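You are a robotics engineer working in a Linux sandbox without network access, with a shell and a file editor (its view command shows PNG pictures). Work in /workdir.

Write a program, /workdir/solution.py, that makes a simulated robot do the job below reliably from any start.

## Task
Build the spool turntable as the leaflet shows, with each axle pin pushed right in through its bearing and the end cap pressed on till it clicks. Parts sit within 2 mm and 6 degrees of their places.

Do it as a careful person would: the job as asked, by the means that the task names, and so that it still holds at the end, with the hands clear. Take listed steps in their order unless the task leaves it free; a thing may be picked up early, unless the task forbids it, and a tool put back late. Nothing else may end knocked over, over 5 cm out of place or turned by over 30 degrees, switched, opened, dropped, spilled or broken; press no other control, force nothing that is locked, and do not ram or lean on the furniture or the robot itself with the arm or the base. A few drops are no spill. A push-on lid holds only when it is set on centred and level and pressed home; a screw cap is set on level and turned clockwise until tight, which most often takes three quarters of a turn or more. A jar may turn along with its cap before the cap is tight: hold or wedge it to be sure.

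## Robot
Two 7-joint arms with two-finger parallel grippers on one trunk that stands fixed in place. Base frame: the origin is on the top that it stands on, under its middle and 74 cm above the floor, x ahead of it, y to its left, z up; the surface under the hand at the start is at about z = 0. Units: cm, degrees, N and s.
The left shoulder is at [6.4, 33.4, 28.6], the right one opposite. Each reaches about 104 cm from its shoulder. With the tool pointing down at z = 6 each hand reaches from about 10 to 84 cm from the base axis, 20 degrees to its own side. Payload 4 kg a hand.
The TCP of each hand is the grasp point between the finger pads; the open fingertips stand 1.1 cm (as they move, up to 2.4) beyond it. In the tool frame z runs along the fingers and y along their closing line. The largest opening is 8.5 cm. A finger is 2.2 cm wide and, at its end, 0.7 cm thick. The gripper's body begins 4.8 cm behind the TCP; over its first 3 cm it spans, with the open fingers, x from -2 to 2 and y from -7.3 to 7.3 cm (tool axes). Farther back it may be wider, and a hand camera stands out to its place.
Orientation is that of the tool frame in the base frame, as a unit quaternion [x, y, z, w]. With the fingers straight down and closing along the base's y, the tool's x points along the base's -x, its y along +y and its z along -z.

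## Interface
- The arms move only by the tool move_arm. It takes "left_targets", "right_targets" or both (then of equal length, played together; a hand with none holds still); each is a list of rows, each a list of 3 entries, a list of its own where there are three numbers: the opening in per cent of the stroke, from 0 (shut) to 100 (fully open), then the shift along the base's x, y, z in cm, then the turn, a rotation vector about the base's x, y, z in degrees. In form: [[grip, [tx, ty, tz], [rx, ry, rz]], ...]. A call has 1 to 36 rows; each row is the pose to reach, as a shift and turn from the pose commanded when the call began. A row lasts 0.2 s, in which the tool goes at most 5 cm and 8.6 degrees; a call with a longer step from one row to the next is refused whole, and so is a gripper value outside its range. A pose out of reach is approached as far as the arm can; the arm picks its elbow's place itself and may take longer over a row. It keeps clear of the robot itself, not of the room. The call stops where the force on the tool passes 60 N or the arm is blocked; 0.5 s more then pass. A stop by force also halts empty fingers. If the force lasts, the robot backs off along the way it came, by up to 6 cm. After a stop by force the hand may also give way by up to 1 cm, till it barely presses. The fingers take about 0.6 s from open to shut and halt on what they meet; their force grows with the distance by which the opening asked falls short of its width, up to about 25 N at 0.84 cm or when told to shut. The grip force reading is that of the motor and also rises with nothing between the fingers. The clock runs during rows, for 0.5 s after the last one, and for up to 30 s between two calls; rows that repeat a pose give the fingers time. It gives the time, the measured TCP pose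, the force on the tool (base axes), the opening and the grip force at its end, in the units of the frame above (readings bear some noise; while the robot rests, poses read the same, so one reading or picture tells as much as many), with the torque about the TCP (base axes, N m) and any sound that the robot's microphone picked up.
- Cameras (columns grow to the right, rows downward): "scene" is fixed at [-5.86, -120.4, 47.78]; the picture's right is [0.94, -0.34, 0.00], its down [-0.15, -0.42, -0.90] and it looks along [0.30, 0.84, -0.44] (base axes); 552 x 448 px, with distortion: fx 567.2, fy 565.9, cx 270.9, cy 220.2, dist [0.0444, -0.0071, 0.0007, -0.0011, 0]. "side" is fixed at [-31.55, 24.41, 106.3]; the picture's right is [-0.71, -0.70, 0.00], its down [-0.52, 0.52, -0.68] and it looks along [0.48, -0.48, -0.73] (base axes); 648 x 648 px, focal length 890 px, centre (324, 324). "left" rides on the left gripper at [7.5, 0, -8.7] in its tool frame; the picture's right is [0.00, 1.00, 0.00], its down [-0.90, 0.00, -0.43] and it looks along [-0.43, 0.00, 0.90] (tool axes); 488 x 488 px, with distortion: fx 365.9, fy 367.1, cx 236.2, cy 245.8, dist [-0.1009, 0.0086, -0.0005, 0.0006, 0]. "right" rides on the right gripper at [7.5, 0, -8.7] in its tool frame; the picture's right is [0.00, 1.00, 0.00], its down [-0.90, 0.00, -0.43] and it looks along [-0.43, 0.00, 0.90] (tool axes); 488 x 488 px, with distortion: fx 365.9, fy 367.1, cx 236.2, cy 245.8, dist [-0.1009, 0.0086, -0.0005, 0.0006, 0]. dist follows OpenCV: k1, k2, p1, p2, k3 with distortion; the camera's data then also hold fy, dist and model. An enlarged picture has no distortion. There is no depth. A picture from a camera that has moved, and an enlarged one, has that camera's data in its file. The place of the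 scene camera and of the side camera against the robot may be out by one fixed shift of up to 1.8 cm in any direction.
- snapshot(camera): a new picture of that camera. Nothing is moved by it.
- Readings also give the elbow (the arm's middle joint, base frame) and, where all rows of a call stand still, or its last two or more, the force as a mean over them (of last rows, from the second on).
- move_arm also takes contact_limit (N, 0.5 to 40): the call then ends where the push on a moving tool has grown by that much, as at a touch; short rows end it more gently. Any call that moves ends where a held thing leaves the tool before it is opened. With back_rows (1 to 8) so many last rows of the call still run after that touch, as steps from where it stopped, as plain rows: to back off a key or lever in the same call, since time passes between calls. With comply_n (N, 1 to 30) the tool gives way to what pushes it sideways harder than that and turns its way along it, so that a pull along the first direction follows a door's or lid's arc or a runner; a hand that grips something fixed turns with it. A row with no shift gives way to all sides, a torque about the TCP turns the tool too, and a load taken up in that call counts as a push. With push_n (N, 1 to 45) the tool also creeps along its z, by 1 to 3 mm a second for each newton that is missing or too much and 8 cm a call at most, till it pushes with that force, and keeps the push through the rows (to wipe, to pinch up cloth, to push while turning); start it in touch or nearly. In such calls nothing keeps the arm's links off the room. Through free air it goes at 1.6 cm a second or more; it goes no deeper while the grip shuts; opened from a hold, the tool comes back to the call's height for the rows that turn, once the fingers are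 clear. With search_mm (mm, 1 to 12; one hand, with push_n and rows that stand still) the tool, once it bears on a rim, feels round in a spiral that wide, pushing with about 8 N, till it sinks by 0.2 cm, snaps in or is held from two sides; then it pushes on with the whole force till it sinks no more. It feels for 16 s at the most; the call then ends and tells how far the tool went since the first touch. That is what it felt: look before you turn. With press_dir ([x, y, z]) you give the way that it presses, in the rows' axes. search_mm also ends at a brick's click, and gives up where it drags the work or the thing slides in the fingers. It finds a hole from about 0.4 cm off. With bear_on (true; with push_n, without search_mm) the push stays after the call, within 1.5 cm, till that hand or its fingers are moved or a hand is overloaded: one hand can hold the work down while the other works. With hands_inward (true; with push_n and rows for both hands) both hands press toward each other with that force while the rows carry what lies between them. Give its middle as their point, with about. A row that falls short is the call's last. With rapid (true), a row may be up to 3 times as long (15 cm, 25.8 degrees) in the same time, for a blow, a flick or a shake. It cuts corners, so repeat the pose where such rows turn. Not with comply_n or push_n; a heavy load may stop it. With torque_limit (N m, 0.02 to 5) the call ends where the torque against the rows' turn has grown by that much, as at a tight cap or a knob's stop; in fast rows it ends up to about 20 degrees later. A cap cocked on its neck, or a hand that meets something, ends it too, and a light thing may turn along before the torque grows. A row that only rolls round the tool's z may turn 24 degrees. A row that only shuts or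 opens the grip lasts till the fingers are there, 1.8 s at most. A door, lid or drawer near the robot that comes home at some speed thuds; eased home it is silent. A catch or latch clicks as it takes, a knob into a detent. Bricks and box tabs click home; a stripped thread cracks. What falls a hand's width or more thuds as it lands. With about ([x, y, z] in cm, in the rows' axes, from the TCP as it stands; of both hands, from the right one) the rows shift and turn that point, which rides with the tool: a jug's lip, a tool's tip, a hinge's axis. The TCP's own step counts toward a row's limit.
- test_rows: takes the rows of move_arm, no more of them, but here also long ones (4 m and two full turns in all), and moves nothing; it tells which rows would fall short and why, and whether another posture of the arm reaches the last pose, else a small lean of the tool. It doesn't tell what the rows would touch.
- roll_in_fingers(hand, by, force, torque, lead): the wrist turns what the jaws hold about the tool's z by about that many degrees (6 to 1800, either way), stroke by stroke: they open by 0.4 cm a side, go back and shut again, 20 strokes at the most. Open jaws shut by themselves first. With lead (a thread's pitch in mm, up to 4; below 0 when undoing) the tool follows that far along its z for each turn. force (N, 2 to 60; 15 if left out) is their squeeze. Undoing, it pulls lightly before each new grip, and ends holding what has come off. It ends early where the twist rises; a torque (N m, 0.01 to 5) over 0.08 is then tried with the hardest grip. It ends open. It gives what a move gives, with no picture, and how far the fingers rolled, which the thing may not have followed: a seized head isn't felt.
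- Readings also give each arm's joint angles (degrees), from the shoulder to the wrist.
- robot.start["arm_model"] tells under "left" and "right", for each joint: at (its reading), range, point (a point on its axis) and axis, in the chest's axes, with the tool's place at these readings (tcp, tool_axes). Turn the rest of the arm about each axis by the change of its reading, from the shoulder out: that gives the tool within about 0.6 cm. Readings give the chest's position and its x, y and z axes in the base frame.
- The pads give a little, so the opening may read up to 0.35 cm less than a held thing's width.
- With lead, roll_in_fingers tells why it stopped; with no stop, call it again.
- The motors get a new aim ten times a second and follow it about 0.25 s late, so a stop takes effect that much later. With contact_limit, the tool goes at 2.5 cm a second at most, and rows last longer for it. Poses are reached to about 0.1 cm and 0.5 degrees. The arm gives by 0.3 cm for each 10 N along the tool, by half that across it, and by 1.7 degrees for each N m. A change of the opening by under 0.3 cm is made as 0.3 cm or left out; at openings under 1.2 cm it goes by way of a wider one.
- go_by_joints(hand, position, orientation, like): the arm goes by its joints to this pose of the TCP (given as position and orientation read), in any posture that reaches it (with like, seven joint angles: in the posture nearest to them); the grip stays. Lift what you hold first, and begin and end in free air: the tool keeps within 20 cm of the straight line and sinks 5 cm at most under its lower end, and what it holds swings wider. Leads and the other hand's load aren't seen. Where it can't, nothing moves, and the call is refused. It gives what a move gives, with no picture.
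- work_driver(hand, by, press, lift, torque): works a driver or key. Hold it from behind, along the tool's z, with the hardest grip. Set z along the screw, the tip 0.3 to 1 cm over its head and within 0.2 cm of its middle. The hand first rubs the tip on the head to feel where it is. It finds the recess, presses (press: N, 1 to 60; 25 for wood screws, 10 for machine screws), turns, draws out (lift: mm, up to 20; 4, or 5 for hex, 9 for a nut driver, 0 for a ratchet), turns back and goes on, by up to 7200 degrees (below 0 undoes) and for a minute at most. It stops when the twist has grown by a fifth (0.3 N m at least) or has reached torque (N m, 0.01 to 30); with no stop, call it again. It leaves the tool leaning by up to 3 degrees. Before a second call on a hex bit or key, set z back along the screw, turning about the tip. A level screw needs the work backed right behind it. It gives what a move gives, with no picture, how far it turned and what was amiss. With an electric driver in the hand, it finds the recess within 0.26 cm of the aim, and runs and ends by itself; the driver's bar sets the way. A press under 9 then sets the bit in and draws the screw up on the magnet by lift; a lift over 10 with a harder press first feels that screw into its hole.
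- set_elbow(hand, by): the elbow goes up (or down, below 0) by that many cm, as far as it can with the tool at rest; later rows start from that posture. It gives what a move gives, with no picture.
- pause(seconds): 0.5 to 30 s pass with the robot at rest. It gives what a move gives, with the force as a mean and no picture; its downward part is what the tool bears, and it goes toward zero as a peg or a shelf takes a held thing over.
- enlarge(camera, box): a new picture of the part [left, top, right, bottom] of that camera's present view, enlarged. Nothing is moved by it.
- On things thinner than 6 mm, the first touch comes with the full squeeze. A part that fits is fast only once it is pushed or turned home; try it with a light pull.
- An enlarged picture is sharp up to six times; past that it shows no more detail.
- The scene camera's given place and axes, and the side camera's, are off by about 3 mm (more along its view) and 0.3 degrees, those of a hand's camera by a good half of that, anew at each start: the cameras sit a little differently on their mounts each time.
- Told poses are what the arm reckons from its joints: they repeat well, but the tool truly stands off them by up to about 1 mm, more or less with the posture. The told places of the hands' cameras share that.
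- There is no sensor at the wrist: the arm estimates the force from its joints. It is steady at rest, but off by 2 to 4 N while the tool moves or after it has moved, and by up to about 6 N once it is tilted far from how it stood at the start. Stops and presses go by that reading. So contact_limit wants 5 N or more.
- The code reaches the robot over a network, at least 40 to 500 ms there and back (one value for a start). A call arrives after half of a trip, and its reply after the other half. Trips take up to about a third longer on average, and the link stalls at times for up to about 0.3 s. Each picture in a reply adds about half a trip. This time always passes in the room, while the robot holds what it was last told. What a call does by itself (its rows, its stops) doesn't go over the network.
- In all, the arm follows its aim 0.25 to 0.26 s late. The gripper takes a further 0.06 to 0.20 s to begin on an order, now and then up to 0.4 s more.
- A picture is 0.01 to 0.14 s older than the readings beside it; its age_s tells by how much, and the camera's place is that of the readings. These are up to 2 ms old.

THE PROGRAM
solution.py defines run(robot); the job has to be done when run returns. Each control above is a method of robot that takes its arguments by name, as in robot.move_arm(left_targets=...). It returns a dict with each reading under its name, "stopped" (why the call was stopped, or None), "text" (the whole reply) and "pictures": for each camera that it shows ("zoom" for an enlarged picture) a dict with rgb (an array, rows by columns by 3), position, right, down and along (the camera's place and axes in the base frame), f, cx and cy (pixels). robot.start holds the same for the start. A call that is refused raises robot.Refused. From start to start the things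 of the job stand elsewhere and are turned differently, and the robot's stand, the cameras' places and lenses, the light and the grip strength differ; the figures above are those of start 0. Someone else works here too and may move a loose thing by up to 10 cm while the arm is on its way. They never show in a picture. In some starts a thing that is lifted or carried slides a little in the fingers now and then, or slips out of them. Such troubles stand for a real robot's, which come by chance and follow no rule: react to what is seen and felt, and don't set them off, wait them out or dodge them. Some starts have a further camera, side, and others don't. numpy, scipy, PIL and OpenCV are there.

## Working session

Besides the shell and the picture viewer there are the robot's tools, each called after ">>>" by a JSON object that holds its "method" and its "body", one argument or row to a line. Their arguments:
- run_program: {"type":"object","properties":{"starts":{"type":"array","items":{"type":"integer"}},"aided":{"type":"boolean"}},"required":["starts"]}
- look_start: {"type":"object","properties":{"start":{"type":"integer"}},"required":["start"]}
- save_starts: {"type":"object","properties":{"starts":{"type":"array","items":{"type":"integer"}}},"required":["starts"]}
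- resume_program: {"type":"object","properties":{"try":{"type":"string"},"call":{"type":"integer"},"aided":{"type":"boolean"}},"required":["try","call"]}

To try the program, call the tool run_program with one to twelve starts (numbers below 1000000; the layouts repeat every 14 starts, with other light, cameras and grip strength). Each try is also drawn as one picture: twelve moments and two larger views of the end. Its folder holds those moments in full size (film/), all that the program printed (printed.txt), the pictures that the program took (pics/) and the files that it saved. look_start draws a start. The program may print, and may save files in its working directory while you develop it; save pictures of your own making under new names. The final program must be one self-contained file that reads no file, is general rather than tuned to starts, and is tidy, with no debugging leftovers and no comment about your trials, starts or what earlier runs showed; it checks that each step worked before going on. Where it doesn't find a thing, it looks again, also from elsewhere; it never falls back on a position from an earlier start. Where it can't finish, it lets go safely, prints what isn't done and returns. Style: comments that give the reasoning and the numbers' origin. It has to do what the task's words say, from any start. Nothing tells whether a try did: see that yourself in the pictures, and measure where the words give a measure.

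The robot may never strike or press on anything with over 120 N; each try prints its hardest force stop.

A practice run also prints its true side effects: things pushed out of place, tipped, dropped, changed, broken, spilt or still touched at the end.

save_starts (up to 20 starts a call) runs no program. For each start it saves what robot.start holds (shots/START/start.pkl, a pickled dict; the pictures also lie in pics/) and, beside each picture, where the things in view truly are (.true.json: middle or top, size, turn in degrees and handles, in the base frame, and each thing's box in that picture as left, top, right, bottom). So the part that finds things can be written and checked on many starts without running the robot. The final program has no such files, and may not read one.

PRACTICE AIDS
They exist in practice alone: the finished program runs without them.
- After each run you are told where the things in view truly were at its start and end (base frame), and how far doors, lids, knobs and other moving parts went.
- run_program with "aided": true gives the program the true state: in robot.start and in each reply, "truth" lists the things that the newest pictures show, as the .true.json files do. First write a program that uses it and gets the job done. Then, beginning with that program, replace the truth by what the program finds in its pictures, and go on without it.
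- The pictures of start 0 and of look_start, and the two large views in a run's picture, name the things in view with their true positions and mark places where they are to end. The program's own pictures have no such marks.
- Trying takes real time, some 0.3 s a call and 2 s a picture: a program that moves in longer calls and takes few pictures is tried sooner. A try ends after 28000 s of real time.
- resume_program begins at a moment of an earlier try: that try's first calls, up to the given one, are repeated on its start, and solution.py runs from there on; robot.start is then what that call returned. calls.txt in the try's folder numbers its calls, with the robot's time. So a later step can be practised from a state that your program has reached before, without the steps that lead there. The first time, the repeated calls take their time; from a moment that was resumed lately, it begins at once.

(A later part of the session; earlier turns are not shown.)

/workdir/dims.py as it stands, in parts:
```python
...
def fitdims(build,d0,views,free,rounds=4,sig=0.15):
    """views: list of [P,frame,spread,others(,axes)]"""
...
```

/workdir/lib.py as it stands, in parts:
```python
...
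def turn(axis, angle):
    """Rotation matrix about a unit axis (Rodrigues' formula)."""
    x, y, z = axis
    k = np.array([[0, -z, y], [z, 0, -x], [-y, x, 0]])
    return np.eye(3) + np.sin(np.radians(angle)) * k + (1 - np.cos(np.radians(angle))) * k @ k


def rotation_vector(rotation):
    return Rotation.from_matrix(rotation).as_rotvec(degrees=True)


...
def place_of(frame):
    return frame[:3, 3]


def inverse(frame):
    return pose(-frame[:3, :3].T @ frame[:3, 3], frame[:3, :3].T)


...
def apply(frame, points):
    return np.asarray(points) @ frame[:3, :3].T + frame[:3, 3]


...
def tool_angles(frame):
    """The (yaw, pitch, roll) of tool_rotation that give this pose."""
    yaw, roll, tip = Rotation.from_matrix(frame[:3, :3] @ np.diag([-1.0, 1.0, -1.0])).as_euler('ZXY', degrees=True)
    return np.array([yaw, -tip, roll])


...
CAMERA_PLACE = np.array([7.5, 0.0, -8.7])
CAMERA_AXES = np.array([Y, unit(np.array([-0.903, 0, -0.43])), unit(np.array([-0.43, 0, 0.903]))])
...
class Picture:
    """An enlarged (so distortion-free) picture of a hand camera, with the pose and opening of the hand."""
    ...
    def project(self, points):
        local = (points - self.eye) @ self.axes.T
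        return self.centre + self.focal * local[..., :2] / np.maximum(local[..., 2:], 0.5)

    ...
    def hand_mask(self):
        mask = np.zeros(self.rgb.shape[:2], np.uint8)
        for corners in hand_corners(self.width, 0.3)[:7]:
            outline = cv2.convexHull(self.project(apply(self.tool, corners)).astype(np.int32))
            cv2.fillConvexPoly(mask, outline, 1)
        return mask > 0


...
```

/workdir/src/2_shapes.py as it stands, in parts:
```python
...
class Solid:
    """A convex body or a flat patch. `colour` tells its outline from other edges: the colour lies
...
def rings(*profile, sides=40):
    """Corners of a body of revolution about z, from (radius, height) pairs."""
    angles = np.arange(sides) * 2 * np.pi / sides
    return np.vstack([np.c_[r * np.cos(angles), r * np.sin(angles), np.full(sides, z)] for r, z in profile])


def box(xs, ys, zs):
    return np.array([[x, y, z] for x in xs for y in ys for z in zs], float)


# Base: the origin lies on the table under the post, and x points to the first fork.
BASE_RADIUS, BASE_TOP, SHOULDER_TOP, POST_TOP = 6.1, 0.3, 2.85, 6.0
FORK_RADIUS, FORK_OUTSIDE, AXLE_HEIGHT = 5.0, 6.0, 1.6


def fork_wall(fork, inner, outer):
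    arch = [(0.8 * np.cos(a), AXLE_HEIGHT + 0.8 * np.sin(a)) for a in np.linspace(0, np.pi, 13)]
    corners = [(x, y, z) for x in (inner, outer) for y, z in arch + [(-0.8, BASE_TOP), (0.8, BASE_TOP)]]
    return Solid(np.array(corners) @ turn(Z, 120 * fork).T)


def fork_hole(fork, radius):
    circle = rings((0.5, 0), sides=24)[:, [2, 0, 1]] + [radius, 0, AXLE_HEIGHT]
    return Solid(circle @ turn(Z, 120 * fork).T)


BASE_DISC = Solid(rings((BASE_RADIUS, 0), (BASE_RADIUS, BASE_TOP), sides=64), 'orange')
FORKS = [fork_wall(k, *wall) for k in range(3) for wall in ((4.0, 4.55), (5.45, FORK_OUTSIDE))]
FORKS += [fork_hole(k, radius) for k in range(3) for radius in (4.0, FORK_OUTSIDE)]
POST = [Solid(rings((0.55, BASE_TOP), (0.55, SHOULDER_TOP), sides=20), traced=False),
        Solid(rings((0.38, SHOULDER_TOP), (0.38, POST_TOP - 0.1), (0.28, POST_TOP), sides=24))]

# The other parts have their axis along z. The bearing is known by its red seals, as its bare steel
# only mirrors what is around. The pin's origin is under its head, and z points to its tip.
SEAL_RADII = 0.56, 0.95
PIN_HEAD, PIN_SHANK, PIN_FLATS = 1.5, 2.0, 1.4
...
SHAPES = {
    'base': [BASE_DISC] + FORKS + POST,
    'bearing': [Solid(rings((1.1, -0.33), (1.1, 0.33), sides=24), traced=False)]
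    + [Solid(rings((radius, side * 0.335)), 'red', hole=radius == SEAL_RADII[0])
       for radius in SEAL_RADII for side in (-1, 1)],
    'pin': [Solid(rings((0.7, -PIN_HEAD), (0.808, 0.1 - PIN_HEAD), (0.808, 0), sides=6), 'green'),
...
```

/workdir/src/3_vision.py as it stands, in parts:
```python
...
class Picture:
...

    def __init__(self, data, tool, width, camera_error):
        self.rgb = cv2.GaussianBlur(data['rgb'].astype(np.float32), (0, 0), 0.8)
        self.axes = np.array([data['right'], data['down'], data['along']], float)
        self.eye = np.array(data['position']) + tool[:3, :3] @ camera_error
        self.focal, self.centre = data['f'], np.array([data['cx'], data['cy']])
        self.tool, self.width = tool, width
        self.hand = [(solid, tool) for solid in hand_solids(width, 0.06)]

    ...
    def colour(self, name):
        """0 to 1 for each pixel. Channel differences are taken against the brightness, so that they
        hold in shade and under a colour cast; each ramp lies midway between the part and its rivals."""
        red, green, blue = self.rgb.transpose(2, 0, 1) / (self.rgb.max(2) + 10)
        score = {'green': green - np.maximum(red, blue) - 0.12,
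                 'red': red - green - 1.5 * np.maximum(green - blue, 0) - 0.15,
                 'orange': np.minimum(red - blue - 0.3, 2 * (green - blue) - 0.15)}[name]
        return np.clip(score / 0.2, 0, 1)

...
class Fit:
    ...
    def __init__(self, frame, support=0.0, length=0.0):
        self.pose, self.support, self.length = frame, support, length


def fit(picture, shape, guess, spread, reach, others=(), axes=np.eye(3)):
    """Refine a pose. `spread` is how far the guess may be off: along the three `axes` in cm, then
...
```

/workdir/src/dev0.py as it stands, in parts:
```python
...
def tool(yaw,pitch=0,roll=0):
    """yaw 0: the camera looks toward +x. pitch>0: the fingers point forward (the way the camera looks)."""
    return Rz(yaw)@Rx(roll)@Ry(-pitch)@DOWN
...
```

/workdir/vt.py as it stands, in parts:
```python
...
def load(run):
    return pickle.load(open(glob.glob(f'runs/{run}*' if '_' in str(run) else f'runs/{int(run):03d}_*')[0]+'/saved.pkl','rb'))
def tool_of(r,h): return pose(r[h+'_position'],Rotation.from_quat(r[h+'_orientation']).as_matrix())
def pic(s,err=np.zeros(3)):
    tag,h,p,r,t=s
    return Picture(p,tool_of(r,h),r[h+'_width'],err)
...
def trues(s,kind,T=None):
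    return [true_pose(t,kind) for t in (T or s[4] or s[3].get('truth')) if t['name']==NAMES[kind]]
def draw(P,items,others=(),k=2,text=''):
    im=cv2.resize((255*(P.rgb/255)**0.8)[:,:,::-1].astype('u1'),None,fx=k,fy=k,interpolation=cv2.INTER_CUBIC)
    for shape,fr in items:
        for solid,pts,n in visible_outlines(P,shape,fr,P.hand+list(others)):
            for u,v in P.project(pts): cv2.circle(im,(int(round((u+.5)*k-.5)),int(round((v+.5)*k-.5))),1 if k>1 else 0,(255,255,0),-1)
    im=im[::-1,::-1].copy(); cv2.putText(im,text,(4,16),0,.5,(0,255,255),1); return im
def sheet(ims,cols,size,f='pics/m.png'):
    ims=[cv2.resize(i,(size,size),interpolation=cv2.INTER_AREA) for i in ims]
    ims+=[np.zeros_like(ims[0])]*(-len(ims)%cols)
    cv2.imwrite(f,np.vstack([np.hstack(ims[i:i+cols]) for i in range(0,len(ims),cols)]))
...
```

View /workdir/pics/m.png

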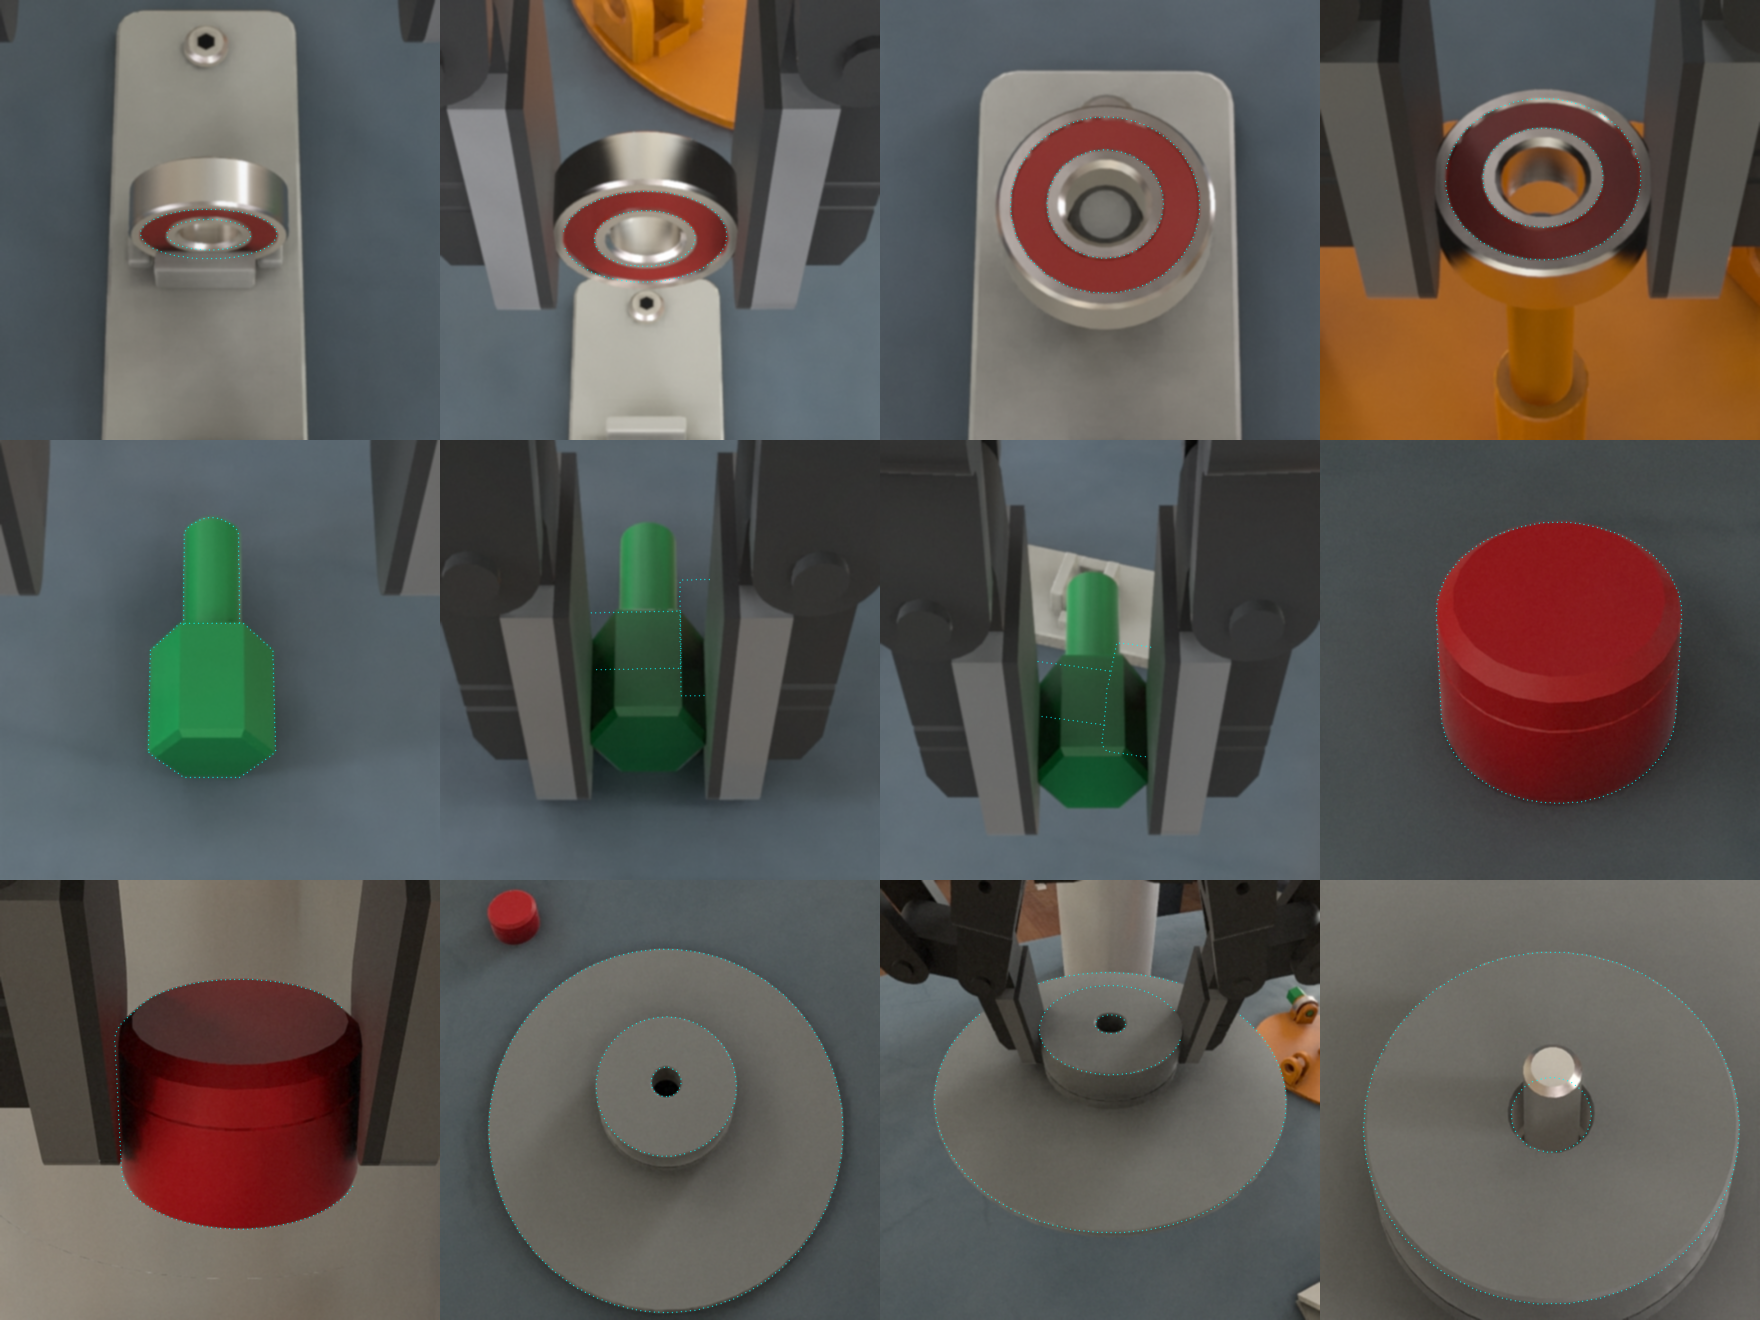

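```bash
cd /workdir; python3 - <<'E'
s=open('src/2_shapes.py').read()
a=s.index("# Base: the origin"); b=s.index("# The other parts")
s=s[:a]+'''# Base: the origin lies on the table under the post, and x points to the first fork.
BASE_RADIUS, BASE_TOP, SHOULDER_TOP, POST_TOP = 6.1, 0.37, 2.85, 6.0
FORK_RADIUS, FORK_OUTSIDE, AXLE_HEIGHT = 5.0, 5.96, 1.6


def fork_wall(fork, inner, outer):
    corners = []
    for x, r in ((inner, 0.715), (inner + 0.09, 0.805), (outer - 0.09, 0.805), (outer, 0.715)):
        corners += [(x, r * np.cos(a), AXLE_HEIGHT + r * np.sin(a)) for a in np.linspace(0, np.pi, 13)]
        corners += [(x, -r, BASE_TOP), (x, r, BASE_TOP)]
    return Solid(np.array(corners) @ turn(Z, 120 * fork).T)


def fork_hole(fork, radius):
    circle = rings((0.5, 0), sides=24)[:, [2, 0, 1]] + [radius, 0, AXLE_HEIGHT]
    return Solid(circle @ turn(Z, 120 * fork).T)


BASE_DISC = Solid(rings((BASE_RADIUS, 0.12), (BASE_RADIUS, BASE_TOP), sides=64), 'orange')
FORKS = [fork_wall(k, *wall) for k in range(3) for wall in ((4.05, 4.605), (5.415, FORK_OUTSIDE))]
FORKS += [fork_hole(k, radius) for k in range(3) for radius in (4.05, FORK_OUTSIDE)]
POST = [Solid(rings((0.59, BASE_TOP), (0.59, SHOULDER_TOP), sides=20), traced=False),
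        Solid(rings((0.395, SHOULDER_TOP), (0.395, POST_TOP - 0.1), (0.3, POST_TOP), sides=24))]

'''+s[b:]
s=s.replace("SEAL_RADII = 0.56, 0.95","SEAL_RADII = 0.584, 0.95")
open('src/2_shapes.py','w').write(s)
s=open('src/3_vision.py').read()
s=s.replace("""        red, green, blue = self.rgb""","""        if name == 'lighter':
            return 2 * np.log(self.rgb.mean(2) + 5)
        red, green, blue = self.rgb""")
open('src/3_vision.py','w').write(s)
E
cat > t/t4.py <<'E'
from dims import *
def fing(d,w=3.0):
    return [Solid(box([d['x']],[s*(w/2+d['a']),s*(w/2+d['b'])],[d['z0'],d['z1']]),'lighter') for s in(-1,1)]
d0=dict(x=1.1,a=.2,b=.7,z0=-1.3,z1=2.35)
sts=(0,5,6,9,11,12,3); V=[]; E=[]
for st in sts:
    S=load(f'011_start{st}')
    A=[];b=[];B=trues(S[9],'base')[0]
    for i in (9,10,11):
        P=pic(S[i]); f=fit(P,SHAPES['base'],B,[.5,.5,.5,.3,.3,3],.3)
        A.append(np.c_[P.tool[:3,:3],-np.eye(3)[:,:2]]); b.append(-place_of(f.pose))
    x,*_=np.linalg.lstsq(np.vstack(A),np.concatenate(b),rcond=None)
    print(st,'err',x[:3],'base-truth',x[3:]-place_of(B)[:2],'res',np.abs(np.vstack(A)@x-np.concatenate(b)).max().round(3),'w',[S[i][3]['right_width'] for i in (8,12)], 'told',apply(inverse(P.tool),P.eye)); E.append(x[:3])
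    for i in (8,12,1):
        P=pic(S[i]); P.hand=[]; V.append([P,P.tool,[.4,.4,.4,.2,.2,.2],[],P.tool[:3,:3]])
d=fitdims(fing,d0,V,['a','b','z0'],5)
for k,st in enumerate(sts):
    o=[-v[0].tool[:3,:3].T@(place_of(v[1])-place_of(v[0].tool)) for v in V[3*k:3*k+3]]
    print(st,'finger',o[0],o[1],'diff',o[0]-E[k],'left',o[2])
sheet([draw(v[0],[(fing(d),v[1])]) for v in V[:8]],4,400)
E
./py t/t4.py
```

```text
0 err [ 0.198  0.066 -0.084] base-truth [-0.136 -0.086] res 0.022 w [3.08, 3.0] told [ 7.431  0.018 -8.75 ]
5 err [ 0.021 -0.288 -0.22 ] base-truth [ 0.101 -0.   ] res 0.027 w [2.96, 3.0] told [ 7.566  0.087 -8.717]
6 err [ 0.008 -0.199  0.052] base-truth [0.057 0.046] res 0.016 w [3.04, 3.0] told [ 7.44   0.064 -8.743]
9 err [-0.152  0.074  0.22 ] base-truth [ 0.011 -0.138] res 0.019 w [3.08, 3.04] told [ 7.423  0.071 -8.726]
11 err [ 0.046 -0.256 -0.143] base-truth [-0.064  0.065] res 0.019 w [3.0, 2.96] told [ 7.569 -0.059 -8.738]
12 err [0.11  0.198 0.04 ] base-truth [-0.002  0.051] res 0.023 w [3.08, 2.96] told [ 7.561 -0.026 -8.74 ]
3 err [ 0.026 -0.046 -0.142] base-truth [ 0.076 -0.007] res 0.036 w [3.07, 2.97] told [ 7.426 -0.014 -8.75 ]
a=0.213(0.008) b=0.733(0.011) z0=-1.182(0.018)
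support [0.9  0.81 1.   1.   0.99 0.72 0.88 0.87 1.   0.9  0.92 0.99 0.99 0.99 1.   0.9  1.   1.   0.95 1.   0.95]
0 finger [0.362 0.059 0.04 ] [ 0.542  0.03  -0.136] diff [ 0.164 -0.007  0.125] left [0.111 0.193 0.122]
5 finger [ 0.32  -0.351 -0.295] [ 0.201 -0.328 -0.287] diff [ 0.299 -0.063 -0.075] left [ 0.503  0.045 -0.293]
6 finger [ 0.042 -0.253  0.09 ] [ 0.186 -0.262  0.066] diff [ 0.035 -0.054  0.039] left [ 0.334 -0.15  -0.165]
9 finger [0.039 0.076 0.37 ] [0.119 0.071 0.334] diff [0.191 0.003 0.15 ] left [ 0.393  0.038 -0.296]
11 finger [ 0.222 -0.128 -0.183] [ 0.213 -0.159 -0.209] diff [ 0.176  0.128 -0.04 ] left [ 0.111  0.221 -0.096]
12 finger [0.138 0.162 0.172] [ 0.295  0.144 -0.061] diff [ 0.028 -0.036  0.132] left [ 0.099 -0.048  0.005]
3 finger [ 0.22  -0.082 -0.051] [ 0.407 -0.041 -0.314] diff [ 0.195 -0.036  0.091] left [-0.159  0.283  0.299]
```

View /workdir/pics/m.png

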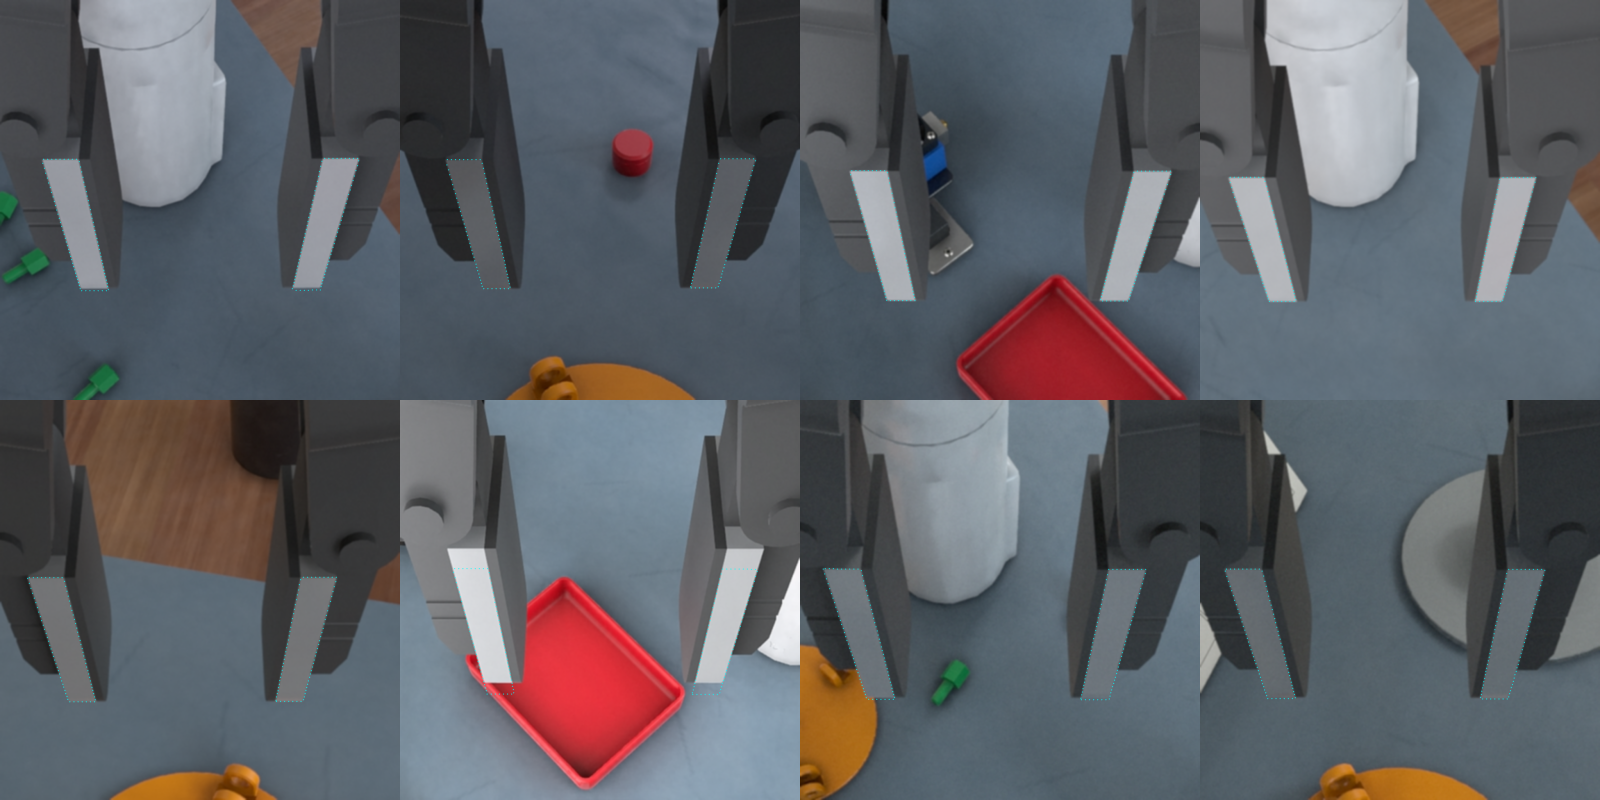

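```bash
cd /workdir; cat >> t/t4.py <<'E'
print('----')
d=dict(x=1.1,a=.2,b=.71,z0=-1.2,z1=2.35)
for z0,a,b in((-1.2,.2,.72),(-1.25,.2,.72)):
  d.update(z0=z0,a=a,b=b); D=[]
  for k,st in enumerate(sts):
    o=[];su=[]
    for v in V[3*k:3*k+3]:
        P=v[0]; f=fit(P,fing(d,P.width),P.tool,[.4,.4,.4,.15,.15,.15],.6,[],P.tool[:3,:3]); o.append(-P.tool[:3,:3].T@(place_of(f.pose)-place_of(P.tool))); su.append(f.support)
    D+=[o[0]-E[k],o[1]-E[k]]
    print(st,'finger',o[0],o[1],'diff',o[0]-E[k],'left',o[2],np.round(su,2))
  print(np.mean(D,0),np.std(D,0))
E
./py t/t4.py | sed -n '/----/,$p'
```

```text
----
0 finger [ 0.458  0.061 -0.082] [ 0.503  0.031 -0.11 ] diff [ 0.261 -0.005  0.003] left [0.011 0.191 0.21 ] [0.96 0.8  0.9 ]
5 finger [ 0.215 -0.347 -0.187] [ 0.164 -0.326 -0.264] diff [ 0.194 -0.058  0.033] left [0.397 0.043 0.222] [0.94 0.99 0.91]
6 finger [ 0.072 -0.254  0.035] [ 0.149 -0.262  0.084] diff [ 0.064 -0.055 -0.016] left [ 0.298 -0.151 -0.14 ] [0.87 0.84 0.99]
9 finger [0.131 0.078 0.249] [0.148 0.071 0.28 ] diff [0.282 0.004 0.029] left [ 0.423  0.038 -0.359] [0.98 0.91 0.99]
11 finger [ 0.186 -0.128 -0.17 ] [ 0.11  -0.157 -0.118] diff [ 0.14   0.128 -0.027] left [0.01  0.219 0.005] [0.91 0.89 0.91]
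12 finger [0.231 0.163 0.046] [0.191 0.142 0.038] diff [ 0.122 -0.035  0.006] left [-0.003 -0.047  0.109] [0.92 0.91 0.91]
3 finger [ 0.298 -0.083 -0.158] [ 0.32  -0.041 -0.212] diff [ 0.272 -0.037 -0.016] left [-0.131  0.285  0.244] [1.   0.99 0.9 ]
[ 0.19  -0.01  -0.001] [0.089 0.056 0.034]
0 finger [ 0.458  0.061 -0.137] [ 0.503  0.031 -0.159] diff [ 0.26  -0.005 -0.052] left [0.011 0.19  0.159] [0.9  0.79 0.9 ]
5 finger [ 0.215 -0.347 -0.238] [ 0.163 -0.326 -0.314] diff [ 0.194 -0.058 -0.018] left [0.397 0.043 0.172] [0.9  0.9  0.89]
6 finger [ 0.072 -0.254 -0.015] [ 0.149 -0.262  0.033] diff [ 0.064 -0.055 -0.067] left [ 0.298 -0.151 -0.196] [0.86 0.84 0.9 ]
9 finger [0.13  0.078 0.198] [0.148 0.071 0.23 ] diff [ 0.282  0.004 -0.022] left [ 0.422  0.038 -0.411] [0.9 0.9 0.9]
11 finger [ 0.186 -0.128 -0.222] [ 0.11  -0.157 -0.168] diff [ 0.14   0.128 -0.079] left [ 0.01   0.219 -0.046] [0.89 0.89 0.89]
12 finger [ 0.231  0.163 -0.004] [ 0.19   0.142 -0.012] diff [ 0.121 -0.035 -0.044] left [-0.003 -0.047  0.058] [0.89 0.9  0.9 ]
3 finger [ 0.297 -0.083 -0.211] [ 0.319 -0.041 -0.265] diff [ 0.271 -0.037 -0.07 ] left [-0.131  0.285  0.193] [0.91 0.91 0.9 ]
[ 0.19  -0.01  -0.052] [0.089 0.056 0.034]
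```

```bash
cd /workdir; cat >> vt.py <<'E'
def undist(s,err=np.zeros(3)):
    tag,h,p,r,t=s
    K=np.array([[p['f'],0,p['cx']],[0,p['fy'],p['cy']],[0,0,1]]); K2=K.copy(); K2[1,1]=p['f']
    q=dict(p); q['rgb']=cv2.undistort(p['rgb'],K,np.array(p['dist']),None,K2)
    return Picture(q,tool_of(r,h),r[h+'_width'],err)
E
cat > t/t5.py <<'E'
from dims import *
def fing(d):
    return [Solid(box([d['x']],[s*d['a'],s*d['b']],[d['z0'],d['z1']]),'lighter') for s in(-1,1)]
d0=dict(x=1.1,a=4.45,b=4.97,z0=-2.55,z1=1.05)
sts=(0,5,6,9,11,12,3); V=[]
E=np.array([[0.198,0.066,-0.084],[0.021,-0.288,-0.22],[0.008,-0.199,0.052],[-0.152,0.074,0.22],[0.046,-0.256,-0.143],[0.11,0.198,0.04],[0.026,-0.046,-0.142]])
for st in sts:
    S=load(f'011_start{st}')
    for i in range(2,8):
        P=undist(S[i]); P.hand=[]; f=fit(P,fing(d0),P.tool,[.4,.4,.4,.15,.15,.15],.6,[],P.tool[:3,:3]); V.append([P,f.pose,[.4,.4,.4,.15,.15,.15],[],P.tool[:3,:3]])
d=fitdims(fing,d0,V,['b','z0'],3)
D=[]
for k,st in enumerate(sts):
    o=[];su=[]
    for v in V[6*k:6*k+6]:
        P=v[0]; f=fit(P,fing(d),P.tool,[.4,.4,.4,.15,.15,.15],.6,[],P.tool[:3,:3]); o.append(-P.tool[:3,:3].T@(place_of(f.pose)-place_of(P.tool))); su.append(f.support)
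    D+=[np.median(o,0)-E[k]]
    print(st,'finger',np.median(o,0),np.std(o,0),'diff',D[-1],np.round(su,2))
print(np.mean(D,0),np.std(D,0))
sheet([draw(v[0],[(fing(d),v[1])]) for v in V[:2]],2,700)
E
./py t/t5.py
```

```text
b=4.964(0.002) z0=-2.422(0.017)
support [0.93 0.84 0.81 0.9  1.   0.99 0.8  0.8  0.79 0.99 0.99 0.99 0.9  0.94 0.81 0.81 0.81 0.95 0.98 0.82 0.78 0.83 0.97 1.   0.82 0.81 0.79 0.81 0.81 0.98 0.82 0.82 0.8
 0.82 0.97 0.98 0.85 0.85 0.79 0.8  0.98 1.  ]
0 finger [ 0.32  -0.039  0.117] [0.059 0.046 0.007] diff [ 0.122 -0.105  0.201] [0.92 0.82 0.79 0.9  1.   0.99]
5 finger [ 0.017 -0.257 -0.057] [0.047 0.073 0.025] diff [-0.004  0.031  0.163] [0.8  0.78 0.79 0.98 0.98 0.99]
6 finger [-0.046 -0.155  0.223] [0.037 0.06  0.021] diff [-0.054  0.044  0.171] [0.9  0.94 0.81 0.81 0.81 0.95]
9 finger [-0.12   0.077  0.408] [0.054 0.063 0.012] diff [0.032 0.003 0.188] [0.98 0.82 0.75 0.81 0.97 1.  ]
11 finger [ 0.129 -0.191  0.071] [0.039 0.058 0.017] diff [0.083 0.065 0.214] [0.81 0.81 0.79 0.81 0.82 0.98]
12 finger [0.176 0.111 0.244] [0.039 0.041 0.011] diff [ 0.066 -0.087  0.204] [0.82 0.82 0.8  0.81 0.97 1.  ]
3 finger [ 0.103 -0.06   0.02 ] [0.045 0.05  0.009] diff [ 0.077 -0.014  0.162] [0.83 0.85 0.8  0.8  0.98 0.99]
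[ 0.046 -0.009  0.186] [0.055 0.06  0.02 ]
```

View /workdir/pics/m.png

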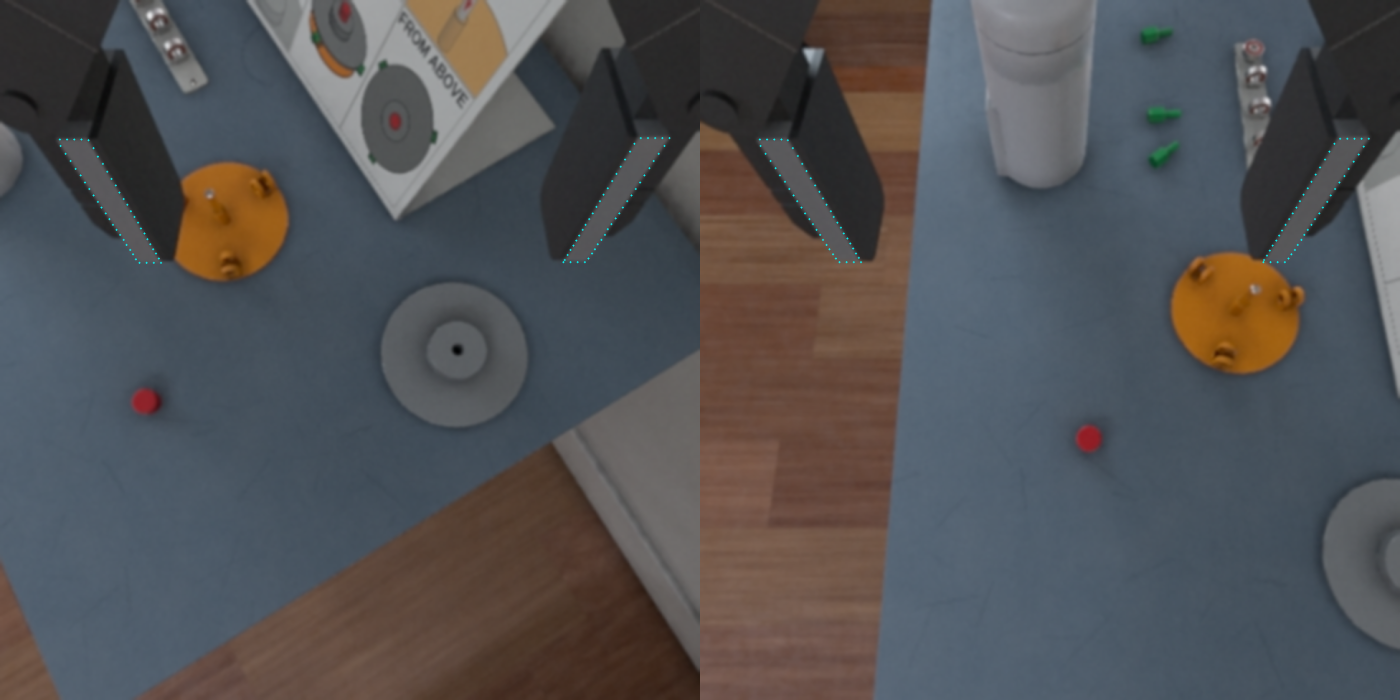

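```bash
cd /workdir; cat > t/t6.py <<'E'
from vt import *
for st in (0,5):
    S=load(f'011_start{st}')
    for s in S[2:12]:
        p=s[2]; T=tool_of(s[3],s[1]); R=T[:3,:3]; A=np.array([p['right'],p['down'],p['along']])
        loc=apply(inverse(T),p['position'])
        print(st,s[0],loc,'world',R@(loc-[7.5,0,-8.74]),'rot',rotation_vector(R.T@A.T@CAMERA_AXES),np.round(tool_angles(T)))
E
./py t/t6.py
```

```text
0 survey [ 7.567  0.036 -8.751] world [-0.062 -0.035  0.028] rot [ 0.053  0.028 -0.023] [ 60. -15.   0.]
0 survey [ 7.535  0.043 -8.745] world [-0.043 -0.034  0.011] rot [ 0.018  0.056 -0.157] [ 90. -10.  -0.]
0 survey [ 7.461  0.116 -8.729] world [-0.101 -0.066 -0.021] rot [ 0.045 -0.002 -0.072] [140. -15.   0.]
0 survey [ 7.405  0.092 -8.728] world [-0.091 -0.092 -0.028] rot [ 0.023 -0.073  0.016] [-180.  -10.    0.]
0 survey [ 7.45   0.06  -8.742] world [-0.072 -0.027 -0.011] rot [-0.045 -0.059 -0.143] [150. -15.  -0.]
0 survey [ 7.503 -0.024 -8.717] world [-0.017  0.017 -0.022] rot [ 0.047 -0.195 -0.043] [-120.  -10.    0.]
0 fingers [ 7.476 -0.035 -8.723] world [-0.04  -0.001 -0.021] rot [-0.003 -0.095 -0.078] [-120.  -10.   -0.]
0 base [ 7.49   0.068 -8.736] world [-0.054 -0.042 -0.004] rot [ 0.007  0.027 -0.175] [136.  -0.  -0.]
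0 base [ 7.586  0.012 -8.774] world [-0.069 -0.054  0.034] rot [ 0.035  0.026 -0.062] [46.  0. -0.]
0 base [ 7.431  0.018 -8.75 ] world [-0.034 -0.062  0.01 ] rot [ 0.094 -0.009 -0.087] [-134.    0.    0.]
5 survey [ 7.53  -0.089 -8.729] world [ 0.062 -0.072 -0.002] rot [ 0.032 -0.078  0.003] [ 60. -15.  -0.]
5 survey [ 7.575 -0.07  -8.736] world [ 0.07  -0.075  0.008] rot [-0.041  0.027 -0.031] [ 90. -10.   0.]
5 survey [ 7.602  0.023 -8.7  ] world [ 0.069 -0.088 -0.012] rot [ 0.034 -0.07  -0.019] [140. -15.   0.]
5 survey [ 7.597  0.03  -8.776] world [ 0.089 -0.03   0.052] rot [ 0.012  0.023 -0.133] [180. -10.   0.]
5 survey [ 7.631  0.057 -8.689] world [ 0.093 -0.12  -0.014] rot [ 0.11  -0.173 -0.137] [150. -15.   0.]
5 survey [ 7.486  0.141 -8.756] world [ 0.113 -0.085  0.014] rot [ 0.108 -0.031 -0.001] [-120.  -10.    0.]
5 fingers [ 7.479  0.097 -8.762] world [ 0.071 -0.07   0.019] rot [-0.025  0.001 -0.13 ] [-120.  -10.    0.]
5 base [ 7.569 -0.043 -8.76 ] world [ 0.057 -0.058  0.02 ] rot [-0.038  0.046 -0.064] [103.  -0.   0.]
5 base [ 7.458 -0.099 -8.745] world [ 0.062 -0.087  0.005] rot [-0.009 -0.036 -0.134] [12.  0. -0.]
5 base [ 7.566  0.087 -8.717] world [ 0.083 -0.071 -0.023] rot [ 0.002 -0.    -0.101] [-168.    0.    0.]
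```

```bash
cd /workdir; python3 - <<'E'
s=open('src/3_vision.py').read()
s=s.replace("def __init__(self, data, tool, width, camera_error):","def __init__(self, data, tool, width, mount):").replace("self.eye = np.array(data['position']) + tool[:3, :3] @ camera_error","self.eye = apply(tool, mount)")
open('src/3_vision.py','w').write(s)
s=open('vt.py').read()
s=s.replace("r[h+'_width'],err)","r[h+'_width'],CAMERA_PLACE+err)")
open('vt.py','w').write(s)
E
cat > t/t5.py <<'E'
from dims import *
def fing(d):
    return [Solid(box([d['x']],[s*d['a'],s*d['b']],[d['z0'],d['z1']]),'lighter') for s in(-1,1)]
d=dict(x=1.06,a=4.45,b=4.965,z0=-2.61,z1=0.87)
sts=(0,5,6,9,11,12,3); D=[]
for st in sts:
    S=load(f'011_start{st}')
    A=[];b=[];B=trues(S[9],'base')[0]
    for i in (9,10,11):
        P=pic(S[i]); f=fit(P,SHAPES['base'],B,[.5,.5,.5,.3,.3,3],.3)
        A.append(np.c_[P.tool[:3,:3],-np.eye(3)[:,:2]]); b.append(-place_of(f.pose))
    x,*_=np.linalg.lstsq(np.vstack(A),np.concatenate(b),rcond=None)
    o=[];su=[]
    for i in range(2,8):
        P=undist(S[i]); P.hand=[]; f=fit(P,fing(d),P.tool,[.4,.4,.4,.15,.15,.15],.6,[],P.tool[:3,:3]); o.append(-P.tool[:3,:3].T@(place_of(f.pose)-place_of(P.tool))); su.append(f.support)
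    D+=[np.median(o,0)-x[:3]]
    print(st,'finger',np.median(o,0),np.std(o,0),'diff',D[-1],'base-truth',x[3:]-place_of(B)[:2],np.abs(np.vstack(A)@x-np.concatenate(b)).max().round(3))
print(np.mean(D,0),np.std(D,0))
E
./py t/t5.py
```

```text
0 finger [ 0.252  0.034 -0.101] [0.011 0.014 0.009] diff [ 0.051 -0.041  0.037] base-truth [-0.084 -0.036] 0.02
5 finger [ 0.071 -0.224 -0.272] [0.009 0.012 0.011] diff [ 0.047  0.066 -0.012] base-truth [0.034 0.071] 0.01
6 finger [-0.039 -0.152  0.015] [0.01  0.012 0.008] diff [-0.039  0.032  0.   ] base-truth [-0.015  0.07 ] 0.015
9 finger [-0.082  0.136  0.19 ] [0.01  0.016 0.008] diff [0.08  0.047 0.011] base-truth [-0.037 -0.058] 0.013
11 finger [ 0.014 -0.197 -0.179] [0.009 0.009 0.009] diff [-0.026  0.075 -0.002] base-truth [-0.002 -0.008] 0.023
12 finger [ 0.077  0.138 -0.008] [0.013 0.013 0.011] diff [-0.031 -0.064  0.003] base-truth [ 0.032 -0.001] 0.031
3 finger [ 0.087  0.001 -0.211] [0.021 0.017 0.012] diff [ 0.053  0.044 -0.009] base-truth [0.1   0.076] 0.032
[0.019 0.023 0.004] [0.046 0.05  0.015]
```

```bash
cd /workdir
cat > t/t7.py <<'E'
from vt import *
ims=[]
for st in (0,5,6,9,11,12,3):
    S=load(f'011_start{st}')
    for i in (3,5,7):
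        P=undist(S[i]); rgb=cv2.GaussianBlur(P.rgb,(0,0),1)+8
        b=np.log(rgb[...,2]/rgb[...,0]); g=np.log(rgb[...,1]**2/rgb[...,0]/rgb[...,2])/2
        m=(b>0.1)&~P.hand_mask()
        if i==5:
            pl=P.project(place_of(trues(S[i],'platter')[0])+[0,4.5,0.3]).astype(int)
            print(st,np.percentile(b[m],[2,10,50,90]),np.percentile(g[m],[2,50,98]),b[np.clip(pl[1],0,487),np.clip(pl[0],0,487)])
        ims.append(cv2.applyColorMap(np.clip((b+.2)/.7*255,0,255).astype('u1'),cv2.COLORMAP_TURBO))
sheet(ims,7,240)
E
./py t/t7.py
```

```text
0 [0.145 0.281 0.311 0.328] [-0.001  0.009  0.025] 0.31091177
5 [0.199 0.236 0.268 0.284] [0.008 0.021 0.032] 0.02358269
6 [0.141 0.222 0.254 0.3  ] [0.019 0.034 0.049] 0.05369777
9 [0.137 0.211 0.283 0.324] [0.    0.018 0.034] 0.15490466
11 [0.127 0.146 0.182 0.21 ] [0.019 0.028 0.04 ] -0.055474233
12 [0.171 0.236 0.263 0.284] [0.013 0.03  0.058] 0.034929924
3 [0.161 0.212 0.267 0.305] [0.002 0.013 0.025] 0.027215129
```

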